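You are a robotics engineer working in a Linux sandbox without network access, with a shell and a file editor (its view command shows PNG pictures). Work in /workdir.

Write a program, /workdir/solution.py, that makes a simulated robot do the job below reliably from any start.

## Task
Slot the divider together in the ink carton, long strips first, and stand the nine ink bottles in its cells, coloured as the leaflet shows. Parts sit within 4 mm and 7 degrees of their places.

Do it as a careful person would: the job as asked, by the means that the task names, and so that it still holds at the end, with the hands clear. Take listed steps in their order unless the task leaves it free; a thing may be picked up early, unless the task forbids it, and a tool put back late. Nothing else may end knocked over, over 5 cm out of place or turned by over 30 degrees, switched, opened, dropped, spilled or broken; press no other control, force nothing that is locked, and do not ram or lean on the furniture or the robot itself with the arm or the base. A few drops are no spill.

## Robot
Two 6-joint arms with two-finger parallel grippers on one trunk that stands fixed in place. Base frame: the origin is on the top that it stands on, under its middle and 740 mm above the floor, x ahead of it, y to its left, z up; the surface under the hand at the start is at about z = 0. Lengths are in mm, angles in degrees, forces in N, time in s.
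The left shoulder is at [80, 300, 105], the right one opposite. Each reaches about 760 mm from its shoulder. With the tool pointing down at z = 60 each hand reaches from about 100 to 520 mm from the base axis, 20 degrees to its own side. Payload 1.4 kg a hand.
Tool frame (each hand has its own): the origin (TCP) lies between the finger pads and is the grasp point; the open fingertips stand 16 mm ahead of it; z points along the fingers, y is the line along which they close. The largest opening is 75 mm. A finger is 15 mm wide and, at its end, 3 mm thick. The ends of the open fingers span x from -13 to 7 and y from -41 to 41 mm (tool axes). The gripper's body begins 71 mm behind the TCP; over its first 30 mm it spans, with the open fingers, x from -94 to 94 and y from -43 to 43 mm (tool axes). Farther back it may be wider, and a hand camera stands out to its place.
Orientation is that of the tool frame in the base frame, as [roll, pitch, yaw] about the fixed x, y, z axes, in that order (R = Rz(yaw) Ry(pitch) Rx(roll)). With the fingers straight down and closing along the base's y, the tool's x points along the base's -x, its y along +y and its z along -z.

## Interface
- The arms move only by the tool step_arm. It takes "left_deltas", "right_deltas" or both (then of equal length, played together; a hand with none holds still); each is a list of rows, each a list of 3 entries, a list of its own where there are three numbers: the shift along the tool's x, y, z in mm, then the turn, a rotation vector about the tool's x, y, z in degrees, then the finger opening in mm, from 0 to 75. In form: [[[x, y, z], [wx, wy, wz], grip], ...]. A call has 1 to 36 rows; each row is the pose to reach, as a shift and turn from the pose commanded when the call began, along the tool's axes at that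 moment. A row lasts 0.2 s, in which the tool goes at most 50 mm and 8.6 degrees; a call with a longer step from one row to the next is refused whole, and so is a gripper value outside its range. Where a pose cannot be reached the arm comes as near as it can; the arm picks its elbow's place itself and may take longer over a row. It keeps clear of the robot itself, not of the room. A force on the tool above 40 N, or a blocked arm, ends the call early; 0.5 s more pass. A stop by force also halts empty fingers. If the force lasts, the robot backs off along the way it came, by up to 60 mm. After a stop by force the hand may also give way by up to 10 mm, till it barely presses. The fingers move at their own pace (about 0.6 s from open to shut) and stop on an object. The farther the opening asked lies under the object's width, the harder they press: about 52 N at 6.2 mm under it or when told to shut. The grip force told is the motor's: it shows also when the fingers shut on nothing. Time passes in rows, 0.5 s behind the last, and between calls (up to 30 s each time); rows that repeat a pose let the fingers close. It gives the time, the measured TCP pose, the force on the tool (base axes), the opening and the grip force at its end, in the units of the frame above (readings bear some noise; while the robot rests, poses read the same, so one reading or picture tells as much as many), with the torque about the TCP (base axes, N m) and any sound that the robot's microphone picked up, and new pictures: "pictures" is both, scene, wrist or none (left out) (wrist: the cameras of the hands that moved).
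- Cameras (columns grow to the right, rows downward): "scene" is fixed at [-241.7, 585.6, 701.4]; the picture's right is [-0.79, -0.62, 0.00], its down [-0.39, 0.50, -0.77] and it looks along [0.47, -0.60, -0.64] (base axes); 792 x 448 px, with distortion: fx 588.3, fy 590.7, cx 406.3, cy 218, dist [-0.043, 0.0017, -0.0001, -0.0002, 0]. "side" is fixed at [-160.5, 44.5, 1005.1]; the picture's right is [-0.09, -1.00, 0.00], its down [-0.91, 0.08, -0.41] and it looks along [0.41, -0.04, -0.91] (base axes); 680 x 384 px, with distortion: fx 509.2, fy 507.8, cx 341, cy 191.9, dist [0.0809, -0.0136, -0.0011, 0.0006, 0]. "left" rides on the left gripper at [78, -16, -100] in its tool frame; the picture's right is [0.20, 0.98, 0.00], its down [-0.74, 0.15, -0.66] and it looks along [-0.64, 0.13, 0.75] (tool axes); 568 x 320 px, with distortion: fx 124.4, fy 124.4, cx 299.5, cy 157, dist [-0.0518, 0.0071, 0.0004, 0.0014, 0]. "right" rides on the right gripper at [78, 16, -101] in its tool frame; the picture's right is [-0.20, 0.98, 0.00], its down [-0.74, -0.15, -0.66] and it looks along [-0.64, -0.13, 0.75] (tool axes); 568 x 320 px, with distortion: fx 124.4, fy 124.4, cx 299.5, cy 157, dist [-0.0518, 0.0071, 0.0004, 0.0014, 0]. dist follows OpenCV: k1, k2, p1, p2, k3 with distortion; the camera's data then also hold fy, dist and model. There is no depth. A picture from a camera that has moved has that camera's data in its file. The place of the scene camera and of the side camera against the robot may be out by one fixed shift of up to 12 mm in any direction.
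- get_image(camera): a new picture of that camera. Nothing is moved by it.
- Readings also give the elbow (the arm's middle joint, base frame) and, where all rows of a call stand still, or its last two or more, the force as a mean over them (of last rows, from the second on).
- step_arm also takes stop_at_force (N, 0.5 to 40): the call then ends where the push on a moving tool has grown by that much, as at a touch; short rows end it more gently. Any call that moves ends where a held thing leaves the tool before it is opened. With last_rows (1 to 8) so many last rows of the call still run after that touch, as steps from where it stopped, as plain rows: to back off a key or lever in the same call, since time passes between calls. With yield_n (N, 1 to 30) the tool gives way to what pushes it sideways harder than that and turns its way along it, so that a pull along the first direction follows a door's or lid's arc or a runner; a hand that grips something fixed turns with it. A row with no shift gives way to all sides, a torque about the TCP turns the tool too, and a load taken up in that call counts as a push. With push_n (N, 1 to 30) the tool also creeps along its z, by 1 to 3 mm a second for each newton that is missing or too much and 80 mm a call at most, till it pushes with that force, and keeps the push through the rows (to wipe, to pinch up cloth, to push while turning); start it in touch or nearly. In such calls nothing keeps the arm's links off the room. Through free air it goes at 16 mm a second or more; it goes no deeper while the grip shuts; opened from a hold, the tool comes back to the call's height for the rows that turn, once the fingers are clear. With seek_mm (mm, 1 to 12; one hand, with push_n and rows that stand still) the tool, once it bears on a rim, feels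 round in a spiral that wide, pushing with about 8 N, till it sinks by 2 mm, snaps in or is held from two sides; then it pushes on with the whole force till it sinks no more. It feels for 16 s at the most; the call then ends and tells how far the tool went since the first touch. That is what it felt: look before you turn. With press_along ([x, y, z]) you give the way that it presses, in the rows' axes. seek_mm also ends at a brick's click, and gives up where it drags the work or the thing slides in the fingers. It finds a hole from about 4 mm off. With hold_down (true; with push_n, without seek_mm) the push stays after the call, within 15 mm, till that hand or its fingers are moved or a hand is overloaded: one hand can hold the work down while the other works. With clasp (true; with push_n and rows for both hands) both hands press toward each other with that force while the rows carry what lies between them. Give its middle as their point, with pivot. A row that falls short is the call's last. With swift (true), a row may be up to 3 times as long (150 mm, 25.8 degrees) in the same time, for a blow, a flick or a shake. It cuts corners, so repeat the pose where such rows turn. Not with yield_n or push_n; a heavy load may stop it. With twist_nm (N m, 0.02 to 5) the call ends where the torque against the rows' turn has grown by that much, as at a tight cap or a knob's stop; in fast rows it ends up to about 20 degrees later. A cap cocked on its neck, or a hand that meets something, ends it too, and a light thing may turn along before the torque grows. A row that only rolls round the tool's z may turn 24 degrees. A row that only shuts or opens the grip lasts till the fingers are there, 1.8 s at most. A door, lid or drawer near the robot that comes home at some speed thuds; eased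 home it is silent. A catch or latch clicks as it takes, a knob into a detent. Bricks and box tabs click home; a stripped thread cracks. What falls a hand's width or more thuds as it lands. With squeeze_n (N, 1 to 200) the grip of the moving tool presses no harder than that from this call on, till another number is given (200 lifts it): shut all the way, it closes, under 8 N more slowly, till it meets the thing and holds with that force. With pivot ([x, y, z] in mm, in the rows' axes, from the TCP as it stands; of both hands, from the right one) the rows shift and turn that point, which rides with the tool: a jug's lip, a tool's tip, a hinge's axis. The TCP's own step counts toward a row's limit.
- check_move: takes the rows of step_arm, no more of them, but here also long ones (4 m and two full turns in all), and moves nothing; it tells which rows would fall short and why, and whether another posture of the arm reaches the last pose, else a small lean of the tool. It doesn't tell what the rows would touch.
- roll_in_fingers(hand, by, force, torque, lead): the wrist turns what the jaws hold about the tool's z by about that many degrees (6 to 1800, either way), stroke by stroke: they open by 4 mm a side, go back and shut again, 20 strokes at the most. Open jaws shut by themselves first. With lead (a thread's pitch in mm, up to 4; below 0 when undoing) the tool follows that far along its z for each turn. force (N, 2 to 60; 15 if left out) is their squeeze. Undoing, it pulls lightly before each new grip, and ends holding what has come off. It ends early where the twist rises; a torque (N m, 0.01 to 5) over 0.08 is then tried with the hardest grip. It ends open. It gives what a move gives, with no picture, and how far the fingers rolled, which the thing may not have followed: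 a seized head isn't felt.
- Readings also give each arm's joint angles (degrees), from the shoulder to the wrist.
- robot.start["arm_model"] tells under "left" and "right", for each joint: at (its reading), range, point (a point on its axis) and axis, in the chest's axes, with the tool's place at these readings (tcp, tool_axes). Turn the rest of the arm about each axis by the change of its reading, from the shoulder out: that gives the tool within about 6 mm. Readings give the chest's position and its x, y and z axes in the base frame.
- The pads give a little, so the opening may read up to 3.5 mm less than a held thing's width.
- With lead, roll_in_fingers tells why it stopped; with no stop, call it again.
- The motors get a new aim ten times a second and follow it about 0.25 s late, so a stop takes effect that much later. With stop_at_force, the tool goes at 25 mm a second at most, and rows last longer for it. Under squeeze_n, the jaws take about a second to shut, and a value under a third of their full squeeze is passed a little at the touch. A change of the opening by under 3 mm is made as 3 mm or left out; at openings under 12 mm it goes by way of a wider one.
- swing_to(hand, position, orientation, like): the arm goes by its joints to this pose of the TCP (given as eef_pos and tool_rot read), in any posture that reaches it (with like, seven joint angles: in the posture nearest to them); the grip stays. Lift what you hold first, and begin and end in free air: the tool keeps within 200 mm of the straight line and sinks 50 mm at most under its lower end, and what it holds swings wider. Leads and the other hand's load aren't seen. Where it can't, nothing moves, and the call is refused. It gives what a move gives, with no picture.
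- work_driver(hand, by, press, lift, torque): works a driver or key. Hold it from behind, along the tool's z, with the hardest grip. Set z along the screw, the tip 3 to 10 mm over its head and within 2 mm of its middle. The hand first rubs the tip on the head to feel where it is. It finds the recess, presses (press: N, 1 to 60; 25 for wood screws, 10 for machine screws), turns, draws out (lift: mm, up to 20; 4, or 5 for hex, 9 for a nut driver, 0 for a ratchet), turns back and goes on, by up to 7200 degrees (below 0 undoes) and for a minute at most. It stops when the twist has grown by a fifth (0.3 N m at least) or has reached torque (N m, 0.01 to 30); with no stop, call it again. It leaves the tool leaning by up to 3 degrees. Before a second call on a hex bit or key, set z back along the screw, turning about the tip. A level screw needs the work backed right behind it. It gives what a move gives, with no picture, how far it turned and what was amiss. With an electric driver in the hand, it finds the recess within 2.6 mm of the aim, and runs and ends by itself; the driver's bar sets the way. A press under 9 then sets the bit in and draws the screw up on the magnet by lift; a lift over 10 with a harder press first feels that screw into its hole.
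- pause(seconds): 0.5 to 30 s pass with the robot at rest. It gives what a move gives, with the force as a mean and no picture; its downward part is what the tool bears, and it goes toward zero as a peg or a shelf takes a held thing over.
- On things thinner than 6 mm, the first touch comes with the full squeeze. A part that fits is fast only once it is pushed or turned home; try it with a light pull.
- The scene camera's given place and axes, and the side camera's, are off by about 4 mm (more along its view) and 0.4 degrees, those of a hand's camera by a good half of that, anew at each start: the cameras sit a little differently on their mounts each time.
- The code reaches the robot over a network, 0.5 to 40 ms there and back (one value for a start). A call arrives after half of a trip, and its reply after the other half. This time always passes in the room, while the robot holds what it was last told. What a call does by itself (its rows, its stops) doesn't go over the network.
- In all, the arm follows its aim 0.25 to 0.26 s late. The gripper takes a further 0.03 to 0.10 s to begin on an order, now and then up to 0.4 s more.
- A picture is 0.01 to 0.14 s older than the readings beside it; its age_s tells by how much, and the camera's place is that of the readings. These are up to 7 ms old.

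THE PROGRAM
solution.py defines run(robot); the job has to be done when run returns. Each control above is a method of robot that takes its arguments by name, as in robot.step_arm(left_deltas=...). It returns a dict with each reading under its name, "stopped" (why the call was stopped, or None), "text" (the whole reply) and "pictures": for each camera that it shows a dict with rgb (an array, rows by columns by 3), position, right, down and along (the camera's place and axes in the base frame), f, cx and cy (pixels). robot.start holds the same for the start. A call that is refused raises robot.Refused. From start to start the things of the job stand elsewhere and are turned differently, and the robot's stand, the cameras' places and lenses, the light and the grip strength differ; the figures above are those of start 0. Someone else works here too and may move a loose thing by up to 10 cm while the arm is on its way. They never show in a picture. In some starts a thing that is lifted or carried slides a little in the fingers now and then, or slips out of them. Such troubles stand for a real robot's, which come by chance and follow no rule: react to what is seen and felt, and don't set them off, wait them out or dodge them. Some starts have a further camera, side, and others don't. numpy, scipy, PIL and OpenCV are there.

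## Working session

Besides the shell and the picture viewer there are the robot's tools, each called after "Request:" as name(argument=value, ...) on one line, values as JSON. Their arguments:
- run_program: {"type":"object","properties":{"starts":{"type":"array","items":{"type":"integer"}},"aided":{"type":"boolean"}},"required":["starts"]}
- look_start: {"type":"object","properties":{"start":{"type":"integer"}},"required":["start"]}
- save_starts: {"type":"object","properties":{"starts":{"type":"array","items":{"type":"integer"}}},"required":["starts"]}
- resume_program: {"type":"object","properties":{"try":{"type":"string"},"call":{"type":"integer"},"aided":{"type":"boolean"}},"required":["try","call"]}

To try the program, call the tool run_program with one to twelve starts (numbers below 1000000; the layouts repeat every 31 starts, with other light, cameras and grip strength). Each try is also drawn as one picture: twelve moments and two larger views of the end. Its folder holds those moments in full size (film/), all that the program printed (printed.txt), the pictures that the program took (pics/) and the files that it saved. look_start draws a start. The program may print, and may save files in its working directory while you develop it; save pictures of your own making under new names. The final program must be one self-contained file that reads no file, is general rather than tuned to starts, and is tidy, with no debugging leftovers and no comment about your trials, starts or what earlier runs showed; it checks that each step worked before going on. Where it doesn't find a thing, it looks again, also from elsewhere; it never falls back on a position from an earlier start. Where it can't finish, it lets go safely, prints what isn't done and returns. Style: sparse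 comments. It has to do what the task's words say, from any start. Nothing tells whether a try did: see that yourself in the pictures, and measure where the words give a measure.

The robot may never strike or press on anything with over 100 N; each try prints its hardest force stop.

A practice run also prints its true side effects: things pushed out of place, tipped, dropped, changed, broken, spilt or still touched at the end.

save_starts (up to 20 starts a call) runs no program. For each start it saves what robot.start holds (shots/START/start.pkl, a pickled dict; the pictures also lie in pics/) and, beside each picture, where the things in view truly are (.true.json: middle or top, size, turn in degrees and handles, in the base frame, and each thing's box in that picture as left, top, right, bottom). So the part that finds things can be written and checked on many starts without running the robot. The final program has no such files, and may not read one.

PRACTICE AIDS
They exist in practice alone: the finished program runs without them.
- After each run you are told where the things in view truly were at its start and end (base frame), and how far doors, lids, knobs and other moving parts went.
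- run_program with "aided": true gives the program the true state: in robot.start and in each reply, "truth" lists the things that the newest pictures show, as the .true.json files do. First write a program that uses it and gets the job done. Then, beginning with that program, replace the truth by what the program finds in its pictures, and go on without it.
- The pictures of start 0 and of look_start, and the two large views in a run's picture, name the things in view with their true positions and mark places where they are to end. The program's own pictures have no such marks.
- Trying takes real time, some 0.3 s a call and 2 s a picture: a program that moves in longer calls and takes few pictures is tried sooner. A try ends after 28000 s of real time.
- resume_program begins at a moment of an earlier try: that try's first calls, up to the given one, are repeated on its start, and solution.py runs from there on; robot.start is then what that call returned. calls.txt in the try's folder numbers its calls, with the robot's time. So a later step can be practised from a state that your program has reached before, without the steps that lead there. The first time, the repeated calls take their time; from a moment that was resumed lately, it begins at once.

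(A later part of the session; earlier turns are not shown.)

Request:
run_program(starts=[247,248,249,250,251,252,253,254,255,256,257,258], aided=false)

```text
start 247: the program ran to its end; ended at 660 s after 457 calls; force stops 0; side effects: none; picture: runs/033_start247/film.png
truly, at the start (base frame, mm): ink carton middle [250.0, -7.0, 25.0], turned -3.0 degrees; long divider strip middle [260.0, 214.0, 33.0], turned -64.0 degrees; short divider strip middle [338.0, 253.0, 33.0], turned -64.0 degrees; long divider strip middle [299.0, 234.0, 33.0], turned -64.0 degrees; short divider strip middle [378.0, 273.0, 33.0], turned -64.0 degrees; red ink bottle middle [327.0, -207.0, 40.0], turned 173.0 degrees; green ink bottle middle [40.0, -133.0, 40.0], turned -136.0 degrees; blue ink bottle middle [377.0, -18.0, 40.0], turned 157.0 degrees; green ink bottle middle [384.0, 78.0, 40.0], turned -3.0 degrees; yellow ink bottle middle [330.0, -302.0, 40.0], turned -23.0 degrees; green ink bottle middle [251.0, -175.0, 40.0], turned 148.0 degrees; blue ink bottle middle [206.0, -327.0, 40.0], turned 12.0 degrees; green ink bottle middle [323.0, -133.0, 40.0], turned 26.0 degrees; red ink bottle middle [136.0, -213.0, 40.0], turned -49.0 degrees; strip stand middle [319.0, 244.0, 11.0], turned -64.0 degrees; red plug middle [303.0, 402.0, 7.0], turned -90.0 degrees
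truly, at the end (base frame, mm): ink carton middle [245.0, 10.0, 25.0], turned 0.0 degrees; long divider strip middle [245.0, -13.0, 25.0], turned 1.0 degrees; short divider strip middle [219.0, 10.0, 25.0], turned -90.0 degrees; long divider strip middle [245.0, 33.0, 25.0], turned 1.0 degrees; short divider strip middle [271.0, 10.0, 25.0], turned -90.0 degrees; red ink bottle middle [299.0, 56.0, 43.0], turned -158.0 degrees; green ink bottle middle [246.0, -35.0, 43.0], turned -150.0 degrees; blue ink bottle middle [192.0, 56.0, 43.0], turned 141.0 degrees; green ink bottle middle [246.0, 57.0, 43.0], turned -19.0 degrees; yellow ink bottle middle [245.0, 10.0, 43.0], turned 37.0 degrees; green ink bottle middle [300.0, 12.0, 43.0], turned -168.0 degrees; blue ink bottle middle [299.0, -36.0, 43.0], turned 133.0 degrees; green ink bottle middle [193.0, 10.0, 43.0], turned 71.0 degrees; red ink bottle middle [192.0, -36.0, 43.0], turned 11.0 degrees; red plug middle [303.0, 402.0, 7.0], turned -90.0 degrees; red lead middle [191.0, 445.0, 3.0]
Done: the divider is built and the nine bottles stand in their cells.

start 248: the program ran to its end; ended at 1152 s after 713 calls; force stops 0; side effects: none; picture: runs/033_start248/film.png
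truly, at the start (base frame, mm): ink carton middle [249.0, 81.0, 25.0], turned -94.0 degrees; long divider strip middle [205.0, 268.0, 33.0], turned -73.0 degrees; short divider strip middle [289.0, 294.0, 33.0], turned -73.0 degrees; long divider strip middle [247.0, 281.0, 33.0], turned -73.0 degrees; short divider strip middle [331.0, 307.0, 33.0], turned -73.0 degrees; red ink bottle middle [155.0, -352.0, 40.0], turned 166.0 degrees; green ink bottle middle [111.0, 61.0, 40.0], turned -39.0 degrees; blue ink bottle middle [270.0, -154.0, 40.0], turned 172.0 degrees; green ink bottle middle [354.0, -168.0, 40.0], turned -59.0 degrees; yellow ink bottle middle [379.0, 2.0, 40.0], turned 78.0 degrees; green ink bottle middle [72.0, -153.0, 40.0], turned -4.0 degrees; blue ink bottle middle [328.0, -330.0, 40.0], turned 88.0 degrees; green ink bottle middle [303.0, -246.0, 40.0], turned -103.0 degrees; red ink bottle middle [187.0, -150.0, 40.0], turned -90.0 degrees; strip stand middle [268.0, 288.0, 11.0], turned -73.0 degrees; red plug middle [303.0, 402.0, 7.0], turned -90.0 degrees
truly, at the end (base frame, mm): ink carton middle [251.0, 80.0, 25.0], turned -93.0 degrees; long divider strip middle [228.0, 81.0, 25.0], turned -94.0 degrees; short divider strip middle [253.0, 107.0, 25.0], turned -2.0 degrees; long divider strip middle [274.0, 80.0, 25.0], turned -93.0 degrees; short divider strip middle [249.0, 54.0, 25.0], turned -3.0 degrees; red ink bottle middle [205.0, 136.0, 43.0], turned 57.0 degrees; green ink bottle middle [297.0, 79.0, 43.0], turned -12.0 degrees; blue ink bottle middle [299.0, 132.0, 43.0], turned -161.0 degrees; green ink bottle middle [255.0, 135.0, 43.0], turned -5.0 degrees; yellow ink bottle middle [250.0, 79.0, 43.0], turned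 106.0 degrees; green ink bottle middle [247.0, 29.0, 43.0], turned 26.0 degrees; blue ink bottle middle [200.0, 28.0, 43.0], turned 173.0 degrees; green ink bottle middle [203.0, 82.0, 43.0], turned -51.0 degrees; red ink bottle middle [296.0, 25.0, 43.0], turned -112.0 degrees; red lead middle [191.0, 445.0, 3.0]; red plug middle [303.0, 402.0, 7.0], turned -90.0 degrees
Done: the divider is built and the nine bottles stand in their cells.

start 249: the program ran to its end; ended at 712 s after 487 calls; force stops 0; side effects: none; picture: runs/033_start249/film.png
truly, at the start (base frame, mm): ink carton middle [290.0, -3.0, 25.0], turned 27.0 degrees; long divider strip middle [197.0, 271.0, 33.0], turned -119.0 degrees; short divider strip middle [274.0, 228.0, 33.0], turned -119.0 degrees; long divider strip middle [236.0, 250.0, 33.0], turned -119.0 degrees; short divider strip middle [312.0, 206.0, 33.0], turned -119.0 degrees; red ink bottle middle [85.0, -171.0, 40.0], turned -158.0 degrees; green ink bottle middle [168.0, -167.0, 40.0], turned 152.0 degrees; blue ink bottle middle [264.0, -213.0, 40.0], turned 127.0 degrees; green ink bottle middle [390.0, -146.0, 40.0], turned -114.0 degrees; yellow ink bottle middle [439.0, -315.0, 40.0], turned 65.0 degrees; green ink bottle middle [91.0, 23.0, 40.0], turned 9.0 degrees; blue ink bottle middle [158.0, -391.0, 40.0], turned -130.0 degrees; green ink bottle middle [305.0, -289.0, 40.0], turned 11.0 degrees; red ink bottle middle [-45.0, -131.0, 40.0], turned -11.0 degrees; red plug middle [303.0, 352.0, 7.0], turned -90.0 degrees; strip stand middle [255.0, 239.0, 11.0], turned -119.0 degrees
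truly, at the end (base frame, mm): ink carton middle [287.0, 2.0, 25.0], turned 27.0 degrees; long divider strip middle [298.0, -18.0, 25.0], turned 26.0 degrees; short divider strip middle [264.0, -9.0, 25.0], turned 117.0 degrees; long divider strip middle [277.0, 24.0, 25.0], turned -152.0 degrees; short divider strip middle [310.0, 14.0, 25.0], turned 117.0 degrees; red ink bottle middle [261.0, -62.0, 43.0], turned -114.0 degrees; green ink bottle middle [333.0, 27.0, 43.0], turned 179.0 degrees; blue ink bottle middle [220.0, 21.0, 43.0], turned 170.0 degrees; green ink bottle middle [267.0, 46.0, 43.0], turned -88.0 degrees; yellow ink bottle middle [287.0, 3.0, 43.0], turned 110.0 degrees; green ink bottle middle [240.0, -22.0, 43.0], turned -37.0 degrees; blue ink bottle middle [354.0, -16.0, 43.0], turned -27.0 degrees; green ink bottle middle [307.0, -39.0, 43.0], turned 54.0 degrees; red ink bottle middle [313.0, 68.0, 43.0], turned -42.0 degrees; red lead middle [191.0, 395.0, 3.0]; red plug middle [303.0, 352.0, 7.0], turned -90.0 degrees
Done: the divider is built and the nine bottles stand in their cells.

start 250: the program ran to its end; ended at 661 s after 465 calls; force stops 0; side effects: none; picture: runs/033_start250/film.png
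truly, at the start (base frame, mm): ink carton middle [372.0, -244.0, 25.0], turned -83.0 degrees; long divider strip middle [201.0, -78.0, 33.0], turned -62.0 degrees; short divider strip middle [279.0, -37.0, 33.0], turned -62.0 degrees; long divider strip middle [240.0, -57.0, 33.0], turned -62.0 degrees; short divider strip middle [318.0, -16.0, 33.0], turned -62.0 degrees; red ink bottle middle [494.0, -250.0, 40.0], turned 89.0 degrees; green ink bottle middle [309.0, -390.0, 40.0], turned -170.0 degrees; blue ink bottle middle [348.0, -584.0, 40.0], turned 56.0 degrees; green ink bottle middle [396.0, -399.0, 40.0], turned 33.0 degrees; yellow ink bottle middle [505.0, -579.0, 40.0], turned 147.0 degrees; green ink bottle middle [62.0, -505.0, 40.0], turned 4.0 degrees; blue ink bottle middle [194.0, -346.0, 40.0], turned -123.0 degrees; green ink bottle middle [429.0, -512.0, 40.0], turned -36.0 degrees; red ink bottle middle [332.0, -507.0, 40.0], turned 102.0 degrees; blue plug middle [404.0, 252.0, 7.0], turned -90.0 degrees; blue plug middle [404.0, 338.0, 7.0], turned -90.0 degrees
truly, at the end (base frame, mm): ink carton middle [375.0, -250.0, 25.0], turned -85.0 degrees; long divider strip middle [352.0, -252.0, 25.0], turned -87.0 degrees; short divider strip middle [374.0, -224.0, 25.0], turned -176.0 degrees; long divider strip middle [399.0, -249.0, 25.0], turned -85.0 degrees; short divider strip middle [377.0, -277.0, 25.0], turned -175.0 degrees; red ink bottle middle [425.0, -299.0, 43.0], turned 93.0 degrees; green ink bottle middle [372.0, -196.0, 43.0], turned -134.0 degrees; blue ink bottle middle [333.0, -307.0, 43.0], turned 106.0 degrees; green ink bottle middle [423.0, -246.0, 43.0], turned 52.0 degrees; yellow ink bottle middle [375.0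, -250.0, 43.0], turned -178.0 degrees; green ink bottle middle [328.0, -253.0, 43.0], turned 100.0 degrees; blue ink bottle middle [417.0, -194.0, 43.0], turned -132.0 degrees; green ink bottle middle [381.0, -304.0, 43.0], turned -2.0 degrees; red ink bottle middle [325.0, -202.0, 43.0], turned 155.0 degrees; blue lead middle [291.0, 295.0, 3.0]; blue plug middle [404.0, 338.0, 7.0], turned -90.0 degrees
Done: the divider is built and the nine bottles stand in their cells.

start 251: the program ran to its end; ended at 745 s after 546 calls; force stops 0; side effects: none; picture: runs/033_start251/film.png
truly, at the start (base frame, mm): ink carton middle [399.0, -240.0, 25.0], turned 79.0 degrees; long divider strip middle [260.0, -18.0, 33.0], turned -109.0 degrees; short divider strip middle [343.0, -46.0, 33.0], turned -109.0 degrees; long divider strip middle [302.0, -32.0, 33.0], turned -109.0 degrees; short divider strip middle [385.0, -61.0, 33.0], turned -109.0 degrees; red ink bottle middle [218.0, -187.0, 40.0], turned -35.0 degrees; green ink bottle middle [337.0, -526.0, 40.0], turned 3.0 degrees; blue ink bottle middle [208.0, -359.0, 40.0], turned -175.0 degrees; green ink bottle middle [364.0, -375.0, 40.0], turned 89.0 degrees; yellow ink bottle middle [443.0, -452.0, 40.0], turned 0.0 degrees; green ink bottle middle [202.0, -462.0, 40.0], turned 177.0 degrees; blue ink bottle middle [282.0, -448.0, 40.0], turned 157.0 degrees; green ink bottle middle [572.0, -566.0, 40.0], turned -157.0 degrees; red ink bottle middle [316.0, -599.0, 40.0], turned 2.0 degrees; blue plug middle [404.0, 252.0, 7.0], turned -90.0 degrees; blue plug middle [404.0, 338.0, 7.0], turned -90.0 degrees
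truly, at the end (base frame, mm): ink carton middle [390.0, -239.0, 25.0], turned 83.0 degrees; long divider strip middle [413.0, -242.0, 25.0], turned -96.0 degrees; short divider strip middle [387.0, -265.0, 25.0], turned 172.0 degrees; long divider strip middle [366.0, -236.0, 25.0], turned -96.0 degrees; short divider strip middle [392.0, -213.0, 25.0], turned 173.0 degrees; red ink bottle middle [349.0, -180.0, 43.0], turned -27.0 degrees; green ink bottle middle [394.0, -187.0, 43.0], turned 56.0 degrees; blue ink bottle middle [337.0, -286.0, 43.0], turned -122.0 degrees; green ink bottle middle [344.0, -232.0, 43.0], turned 141.0 degrees; yellow ink bottle middle [389.0, -239.0, 43.0], turned 24.0 degrees; green ink bottle middle [382.0, -292.0, 43.0], turned -116.0 degrees; blue ink bottle middle [442.0, -192.0, 43.0], turned -164.0 degrees; green ink bottle middle [436.0, -245.0, 43.0], turned -122.0 degrees; red ink bottle middle [430.0, -298.0, 43.0], turned 57.0 degrees; blue lead middle [291.0, 295.0, 3.0]; blue plug middle [404.0, 338.0, 7.0], turned -90.0 degrees
Done: the divider is built and the nine bottles stand in their cells.

start 252: the program ran to its end; ended at 733 s after 503 calls; force stops 0; side effects: none; picture: runs/033_start252/film.png
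truly, at the start (base frame, mm): ink carton middle [357.0, -236.0, 25.0], turned -86.0 degrees; long divider strip middle [222.0, -18.0, 33.0], turned -106.0 degrees; short divider strip middle [307.0, -42.0, 33.0], turned -106.0 degrees; long divider strip middle [264.0, -30.0, 33.0], turned -106.0 degrees; short divider strip middle [349.0, -54.0, 33.0], turned -106.0 degrees; red ink bottle middle [156.0, -258.0, 40.0], turned -165.0 degrees; green ink bottle middle [147.0, -487.0, 40.0], turned 117.0 degrees; blue ink bottle middle [217.0, -319.0, 40.0], turned -86.0 degrees; green ink bottle middle [445.0, -375.0, 40.0], turned 73.0 degrees; yellow ink bottle middle [370.0, -426.0, 40.0], turned 178.0 degrees; green ink bottle middle [228.0, -478.0, 40.0], turned -57.0 degrees; blue ink bottle middle [483.0, -561.0, 40.0], turned 155.0 degrees; green ink bottle middle [478.0, -179.0, 40.0], turned 173.0 degrees; red ink bottle middle [364.0, -506.0, 40.0], turned 72.0 degrees; blue plug middle [404.0, 252.0, 7.0], turned -90.0 degrees; blue plug middle [404.0, 338.0, 7.0], turned -90.0 degrees
truly, at the end (base frame, mm): ink carton middle [362.0, -244.0, 25.0], turned -91.0 degrees; long divider strip middle [339.0, -244.0, 25.0], turned -90.0 degrees; short divider strip middle [362.0, -217.0, 25.0], turned 179.0 degrees; long divider strip middle [385.0, -244.0, 25.0], turned -90.0 degrees; short divider strip middle [362.0, -271.0, 25.0], turned 179.0 degrees; red ink bottle middle [315.0, -190.0, 43.0], turned -46.0 degrees; green ink bottle middle [315.0, -243.0, 43.0], turned -167.0 degrees; blue ink bottle middle [409.0, -192.0, 43.0], turned -42.0 degrees; green ink bottle middle [361.0, -191.0, 43.0], turned 118.0 degrees; yellow ink bottle middle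 [361.0, -244.0, 43.0], turned -150.0 degrees; green ink bottle middle [362.0, -297.0, 43.0], turned -13.0 degrees; blue ink bottle middle [315.0, -296.0, 43.0], turned -178.0 degrees; green ink bottle middle [408.0, -245.0, 43.0], turned 170.0 degrees; red ink bottle middle [406.0, -297.0, 43.0], turned 101.0 degrees; blue lead middle [291.0, 295.0, 3.0]; blue plug middle [404.0, 338.0, 7.0], turned -90.0 degrees
Done: the divider is built and the nine bottles stand in their cells.

start 253: the program ran to its end; ended at 722 s after 508 calls; force stops 0; side effects: none; picture: runs/033_start253/film.png
truly, at the start (base frame, mm): ink carton middle [423.0, -256.0, 25.0], turned -80.0 degrees; long divider strip middle [310.0, -58.0, 33.0], turned -99.0 degrees; short divider strip middle [397.0, -71.0, 33.0], turned -99.0 degrees; long divider strip middle [354.0, -64.0, 33.0], turned -99.0 degrees; short divider strip middle [441.0, -78.0, 33.0], turned -99.0 degrees; red ink bottle middle [233.0, -428.0, 40.0], turned 109.0 degrees; green ink bottle middle [241.0, -33.0, 40.0], turned 11.0 degrees; blue ink bottle middle [468.0, -406.0, 40.0], turned 131.0 degrees; green ink bottle middle [479.0, -490.0, 40.0], turned -139.0 degrees; yellow ink bottle middle [350.0, -419.0, 40.0], turned -34.0 degrees; green ink bottle middle [296.0, -252.0, 40.0], turned 172.0 degrees; blue ink bottle middle [214.0, -334.0, 40.0], turned 126.0 degrees; green ink bottle middle [584.0, -593.0, 40.0], turned -39.0 degrees; red ink bottle middle [324.0, -575.0, 40.0], turned -104.0 degrees; blue plug middle [404.0, 252.0, 7.0], turned -90.0 degrees; blue plug middle [404.0, 338.0, 7.0], turned -90.0 degrees
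truly, at the end (base frame, mm): ink carton middle [414.0, -259.0, 25.0], turned -80.0 degrees; long divider strip middle [391.0, -263.0, 25.0], turned 98.0 degrees; short divider strip middle [410.0, -234.0, 25.0], turned -171.0 degrees; long divider strip middle [437.0, -256.0, 25.0], turned -81.0 degrees; short divider strip middle [418.0, -286.0, 25.0], turned -170.0 degrees; red ink bottle middle [469.0, -302.0, 43.0], turned 151.0 degrees; green ink bottle middle [424.0, -312.0, 43.0], turned -51.0 degrees; blue ink bottle middle [452.0, -199.0, 43.0], turned 157.0 degrees; green ink bottle middle [407.0, -207.0, 43.0], turned -83.0 degrees; yellow ink bottle middle [413.0, -258.0, 43.0], turned -5.0 degrees; green ink bottle middle [460.0, -252.0, 43.0], turned 171.0 degrees; blue ink bottle middle [375.0, -318.0, 43.0], turned 170.0 degrees; green ink bottle middle [366.0, -268.0, 43.0], turned 1.0 degrees; red ink bottle middle [360.0, -215.0, 43.0], turned -31.0 degrees; blue lead middle [291.0, 295.0, 3.0]; blue plug middle [404.0, 338.0, 7.0], turned -90.0 degrees
Done: the divider is built and the nine bottles stand in their cells.

start 254: the program ran to its end; ended at 623 s after 317 calls; force stops 0; side effects: none; picture: runs/033_start254/film.png
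truly, at the start (base frame, mm): ink carton middle [320.0, 184.0, 25.0], turned -92.0 degrees; long divider strip middle [276.0, 376.0, 33.0], turned -99.0 degrees; short divider strip middle [363.0, 363.0, 33.0], turned -99.0 degrees; long divider strip middle [320.0, 369.0, 33.0], turned -99.0 degrees; short divider strip middle [406.0, 356.0, 33.0], turned -99.0 degrees; red ink bottle middle [182.0, 256.0, 40.0], turned 111.0 degrees; green ink bottle middle [188.0, 116.0, 40.0], turned 40.0 degrees; blue ink bottle middle [275.0, -45.0, 40.0], turned 140.0 degrees; green ink bottle middle [374.0, 20.0, 40.0], turned 95.0 degrees; yellow ink bottle middle [424.0, -46.0, 40.0], turned 3.0 degrees; green ink bottle middle [81.0, -90.0, 40.0], turned 24.0 degrees; blue ink bottle middle [116.0, 160.0, 40.0], turned 123.0 degrees; green ink bottle middle [378.0, -106.0, 40.0], turned -171.0 degrees; red ink bottle middle [306.0, -209.0, 40.0], turned -172.0 degrees; strip stand middle [341.0, 366.0, 11.0], turned -99.0 degrees; ink carton leaflet middle [546.0, 206.0, 133.0], turned -90.0 degrees
truly, at the end (base frame, mm): ink carton middle [328.0, 244.0, 25.0], turned -100.0 degrees; long divider strip middle [304.0, 249.0, 24.0], turned 80.0 degrees; short divider strip middle [333.0, 270.0, 35.0], turned 169.0 degrees; long divider strip middle [359.0, 239.0, 6.0], turned 78.0 degrees; short divider strip middle [324.0, 219.0, 35.0], turned 171.0 degrees; red ink bottle middle [182.0, 256.0, 40.0], turned 111.0 degrees; green ink bottle middle [188.0, 116.0, 40.0], turned 40.0 degrees; blue ink bottle middle [275.0, -45.0, 40.0], turned 140.0 degrees; green ink bottle middle [374.0, 20.0, 40.0], turned 95.0 degrees; yellow ink bottle middle [424.0, -46.0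, 40.0], turned 3.0 degrees; green ink bottle middle [81.0, -90.0, 40.0], turned 24.0 degrees; blue ink bottle middle [363.0, 288.0, 27.0], turned 70.0 degrees; green ink bottle middle [378.0, -106.0, 40.0], turned -171.0 degrees; red ink bottle middle [306.0, -209.0, 40.0], turned -172.0 degrees; strip stand middle [345.0, 375.0, 11.0], turned -99.0 degrees; red plug middle [303.0, 502.0, 7.0], turned -90.0 degrees
Not done: 0 of the 4 strips and 9 of the 9 bottles are not in place (the blue bottle has caught on an edge; the carton is no longer there).

start 255: the program ran to its end; ended at 431 s after 196 calls; force stops 0; side effects: none; picture: runs/033_start255/film.png
truly, at the start (base frame, mm): ink carton middle [229.0, -291.0, 25.0], turned 22.0 degrees; long divider strip middle [204.0, -93.0, 33.0], turned -66.0 degrees; short divider strip middle [285.0, -57.0, 33.0], turned -66.0 degrees; long divider strip middle [244.0, -75.0, 33.0], turned -66.0 degrees; short divider strip middle [325.0, -39.0, 33.0], turned -66.0 degrees; red ink bottle middle [353.0, -457.0, 40.0], turned 37.0 degrees; green ink bottle middle [287.0, -460.0, 40.0], turned -177.0 degrees; blue ink bottle middle [255.0, -536.0, 40.0], turned -68.0 degrees; green ink bottle middle [462.0, -408.0, 40.0], turned 71.0 degrees; yellow ink bottle middle [502.0, -577.0, 40.0], turned 42.0 degrees; green ink bottle middle [73.0, -450.0, 40.0], turned -157.0 degrees; blue ink bottle middle [431.0, -240.0, 40.0], turned 135.0 degrees; green ink bottle middle [373.0, -323.0, 40.0], turned -112.0 degrees; red ink bottle middle [286.0, -679.0, 40.0], turned -130.0 degrees; blue plug middle [354.0, 288.0, 7.0], turned -90.0 degrees; blue plug middle [354.0, 202.0, 7.0], turned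 -90.0 degrees
truly, at the end (base frame, mm): ink carton middle [220.0, -289.0, 25.0], turned 19.0 degrees; long divider strip middle [227.0, -312.0, 25.0], turned -161.0 degrees; short divider strip middle [195.0, -297.0, 25.0], turned 109.0 degrees; long divider strip middle [212.0, -267.0, 25.0], turned -161.0 degrees; short divider strip middle [245.0, -280.0, 25.0], turned 110.0 degrees; red ink bottle middle [353.0, -457.0, 40.0], turned 37.0 degrees; green ink bottle middle [287.0, -460.0, 40.0], turned -177.0 degrees; blue ink bottle middle [255.0, -536.0, 40.0], turned -68.0 degrees; green ink bottle middle [462.0, -408.0, 40.0], turned 71.0 degrees; yellow ink bottle middle [502.0, -577.0, 40.0], turned 42.0 degrees; green ink bottle middle [73.0, -450.0, 40.0], turned -157.0 degrees; blue ink bottle middle [431.0, -240.0, 40.0], turned 135.0 degrees; green ink bottle middle [373.0, -323.0, 40.0], turned -112.0 degrees; red ink bottle middle [286.0, -679.0, 40.0], turned -130.0 degrees; blue lead middle [241.0, 245.0, 3.0]; blue plug middle [354.0, 288.0, 7.0], turned -90.0 degrees
Not done: 0 of the 4 strips and 9 of the 9 bottles are not in place (no blue bottle is in sight and in reach).

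start 256: the program ran to its end; ended at 675 s after 484 calls; force stops 0; side effects: none; picture: runs/033_start256/film.png
truly, at the start (base frame, mm): ink carton middle [367.0, -256.0, 25.0], turned -91.0 degrees; long divider strip middle [339.0, -24.0, 33.0], turned -114.0 degrees; short divider strip middle [420.0, -60.0, 33.0], turned -114.0 degrees; long divider strip middle [379.0, -42.0, 33.0], turned -114.0 degrees; short divider strip middle [460.0, -77.0, 33.0], turned -114.0 degrees; red ink bottle middle [423.0, -616.0, 40.0], turned 94.0 degrees; green ink bottle middle [287.0, -457.0, 40.0], turned -91.0 degrees; blue ink bottle middle [213.0, -145.0, 40.0], turned 98.0 degrees; green ink bottle middle [436.0, -405.0, 40.0], turned -57.0 degrees; yellow ink bottle middle [492.0, -248.0, 40.0], turned 145.0 degrees; green ink bottle middle [144.0, -618.0, 40.0], turned 50.0 degrees; blue ink bottle middle [306.0, -592.0, 40.0], turned 1.0 degrees; green ink bottle middle [355.0, -429.0, 40.0], turned 123.0 degrees; red ink bottle middle [195.0, -378.0, 40.0], turned 159.0 degrees; blue plug middle [404.0, 252.0, 7.0], turned -90.0 degrees; blue plug middle [404.0, 338.0, 7.0], turned -90.0 degrees
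truly, at the end (base frame, mm): ink carton middle [352.0, -261.0, 25.0], turned -87.0 degrees; long divider strip middle [375.0, -261.0, 25.0], turned -86.0 degrees; short divider strip middle [353.0, -288.0, 25.0], turned -178.0 degrees; long divider strip middle [328.0, -263.0, 25.0], turned -88.0 degrees; short divider strip middle [350.0, -235.0, 25.0], turned -178.0 degrees; red ink bottle middle [401.0, -313.0, 43.0], turned 143.0 degrees; green ink bottle middle [348.0, -208.0, 43.0], turned -42.0 degrees; blue ink bottle middle [307.0, -317.0, 43.0], turned 56.0 degrees; green ink bottle middle [305.0, -264.0, 43.0], turned -26.0 degrees; yellow ink bottle middle [351.0, -261.0, 43.0], turned 146.0 degrees; green ink bottle middle [400.0, -260.0, 43.0], turned 129.0 degrees; blue ink bottle middle [394.0, -207.0, 43.0], turned 68.0 degrees; green ink bottle middle [352.0, -314.0, 43.0], turned 155.0 degrees; red ink bottle middle [303.0, -212.0, 43.0], turned -93.0 degrees; blue lead middle [291.0, 295.0, 3.0]; blue plug middle [404.0, 338.0, 7.0], turned -90.0 degrees
Done: the divider is built and the nine bottles stand in their cells.

start 257: the program ran to its end; ended at 767 s after 543 calls; force stops 0; side effects: none; picture: runs/033_start257/film.png
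truly, at the start (base frame, mm): ink carton middle [258.0, 50.0, 25.0], turned -90.0 degrees; long divider strip middle [208.0, 292.0, 33.0], turned -98.0 degrees; short divider strip middle [295.0, 279.0, 33.0], turned -98.0 degrees; long divider strip middle [252.0, 285.0, 33.0], turned -98.0 degrees; short divider strip middle [339.0, 272.0, 33.0], turned -98.0 degrees; red ink bottle middle [386.0, 54.0, 40.0], turned 22.0 degrees; green ink bottle middle [134.0, 117.0, 40.0], turned 136.0 degrees; blue ink bottle middle [326.0, -214.0, 40.0], turned -87.0 degrees; green ink bottle middle [408.0, -86.0, 40.0], turned -77.0 degrees; yellow ink bottle middle [449.0, -271.0, 40.0], turned 10.0 degrees; green ink bottle middle [115.0, -45.0, 40.0], turned 164.0 degrees; blue ink bottle middle [215.0, -170.0, 40.0], turned -119.0 degrees; green ink bottle middle [281.0, -81.0, 40.0], turned -7.0 degrees; red ink bottle middle [228.0, -265.0, 40.0], turned 18.0 degrees; strip stand middle [273.0, 282.0, 11.0], turned -98.0 degrees; red plug middle [303.0, 402.0, 7.0], turned -90.0 degrees
truly, at the end (base frame, mm): ink carton middle [261.0, 49.0, 25.0], turned -89.0 degrees; long divider strip middle [238.0, 50.0, 25.0], turned 90.0 degrees; short divider strip middle [261.0, 76.0, 25.0], turned -180.0 degrees; long divider strip middle [284.0, 50.0, 25.0], turned 91.0 degrees; short divider strip middle [261.0, 23.0, 25.0], turned -179.0 degrees; red ink bottle middle [310.0, -3.0, 43.0], turned -10.0 degrees; green ink bottle middle [260.0, 103.0, 43.0], turned -179.0 degrees; blue ink bottle middle [214.0, -3.0, 43.0], turned -13.0 degrees; green ink bottle middle [214.0, 49.0, 43.0], turned -34.0 degrees; yellow ink bottle middle [261.0, 46.0, 43.0], turned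 83.0 degrees; green ink bottle middle [262.0, -5.0, 43.0], turned 165.0 degrees; blue ink bottle middle [305.0, 103.0, 43.0], turned -90.0 degrees; green ink bottle middle [308.0, 52.0, 43.0], turned 6.0 degrees; red ink bottle middle [214.0, 103.0, 43.0], turned 123.0 degrees; red lead middle [191.0, 445.0, 3.0]; red plug middle [303.0, 402.0, 7.0], turned -90.0 degrees
Done: the divider is built and the nine bottles stand in their cells.

start 258: the program ran to its end; ended at 674 s after 482 calls; force stops 0; side effects: none; picture: runs/033_start258/film.png
truly, at the start (base frame, mm): ink carton middle [316.0, -272.0, 25.0], turned -89.0 degrees; long divider strip middle [313.0, -28.0, 33.0], turned -99.0 degrees; short divider strip middle [400.0, -42.0, 33.0], turned -99.0 degrees; long divider strip middle [357.0, -35.0, 33.0], turned -99.0 degrees; short divider strip middle [443.0, -49.0, 33.0], turned -99.0 degrees; red ink bottle middle [484.0, -421.0, 40.0], turned -85.0 degrees; green ink bottle middle [102.0, -503.0, 40.0], turned 11.0 degrees; blue ink bottle middle [189.0, -304.0, 40.0], turned -111.0 degrees; green ink bottle middle [482.0, -284.0, 40.0], turned 114.0 degrees; yellow ink bottle middle [346.0, -567.0, 40.0], turned -37.0 degrees; green ink bottle middle [232.0, -119.0, 40.0], turned -179.0 degrees; blue ink bottle middle [191.0, -504.0, 40.0], turned -145.0 degrees; green ink bottle middle [427.0, -543.0, 40.0], turned 148.0 degrees; red ink bottle middle [315.0, -489.0, 40.0], turned -8.0 degrees; blue plug middle [404.0, 252.0, 7.0], turned -90.0 degrees; blue plug middle [404.0, 338.0, 7.0], turned -90.0 degrees
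truly, at the end (base frame, mm): ink carton middle [305.0, -271.0, 25.0], turned -85.0 degrees; long divider strip middle [327.0, -269.0, 25.0], turned -84.0 degrees; short divider strip middle [306.0, -298.0, 25.0], turned -175.0 degrees; long divider strip middle [281.0, -274.0, 25.0], turned -85.0 degrees; short divider strip middle [301.0, -245.0, 25.0], turned -175.0 degrees; red ink bottle middle [354.0, -321.0, 43.0], turned -78.0 degrees; green ink bottle middle [350.0, -267.0, 43.0], turned 123.0 degrees; blue ink bottle middle [262.0, -328.0, 43.0], turned -88.0 degrees; green ink bottle middle [309.0, -324.0, 43.0], turned 106.0 degrees; yellow ink bottle middle [303.0, -270.0, 43.0], turned 0.0 degrees; green ink bottle middle [259.0, -276.0, 43.0], turned 144.0 degrees; blue ink bottle middle [344.0, -215.0, 43.0], turned -75.0 degrees; green ink bottle middle [299.0, -220.0, 43.0], turned -160.0 degrees; red ink bottle middle [254.0, -224.0, 43.0], turned 75.0 degrees; blue lead middle [291.0, 295.0, 3.0]; blue plug middle [404.0, 338.0, 7.0], turned -90.0 degrees
Done: the divider is built and the nine bottles stand in their cells.
```

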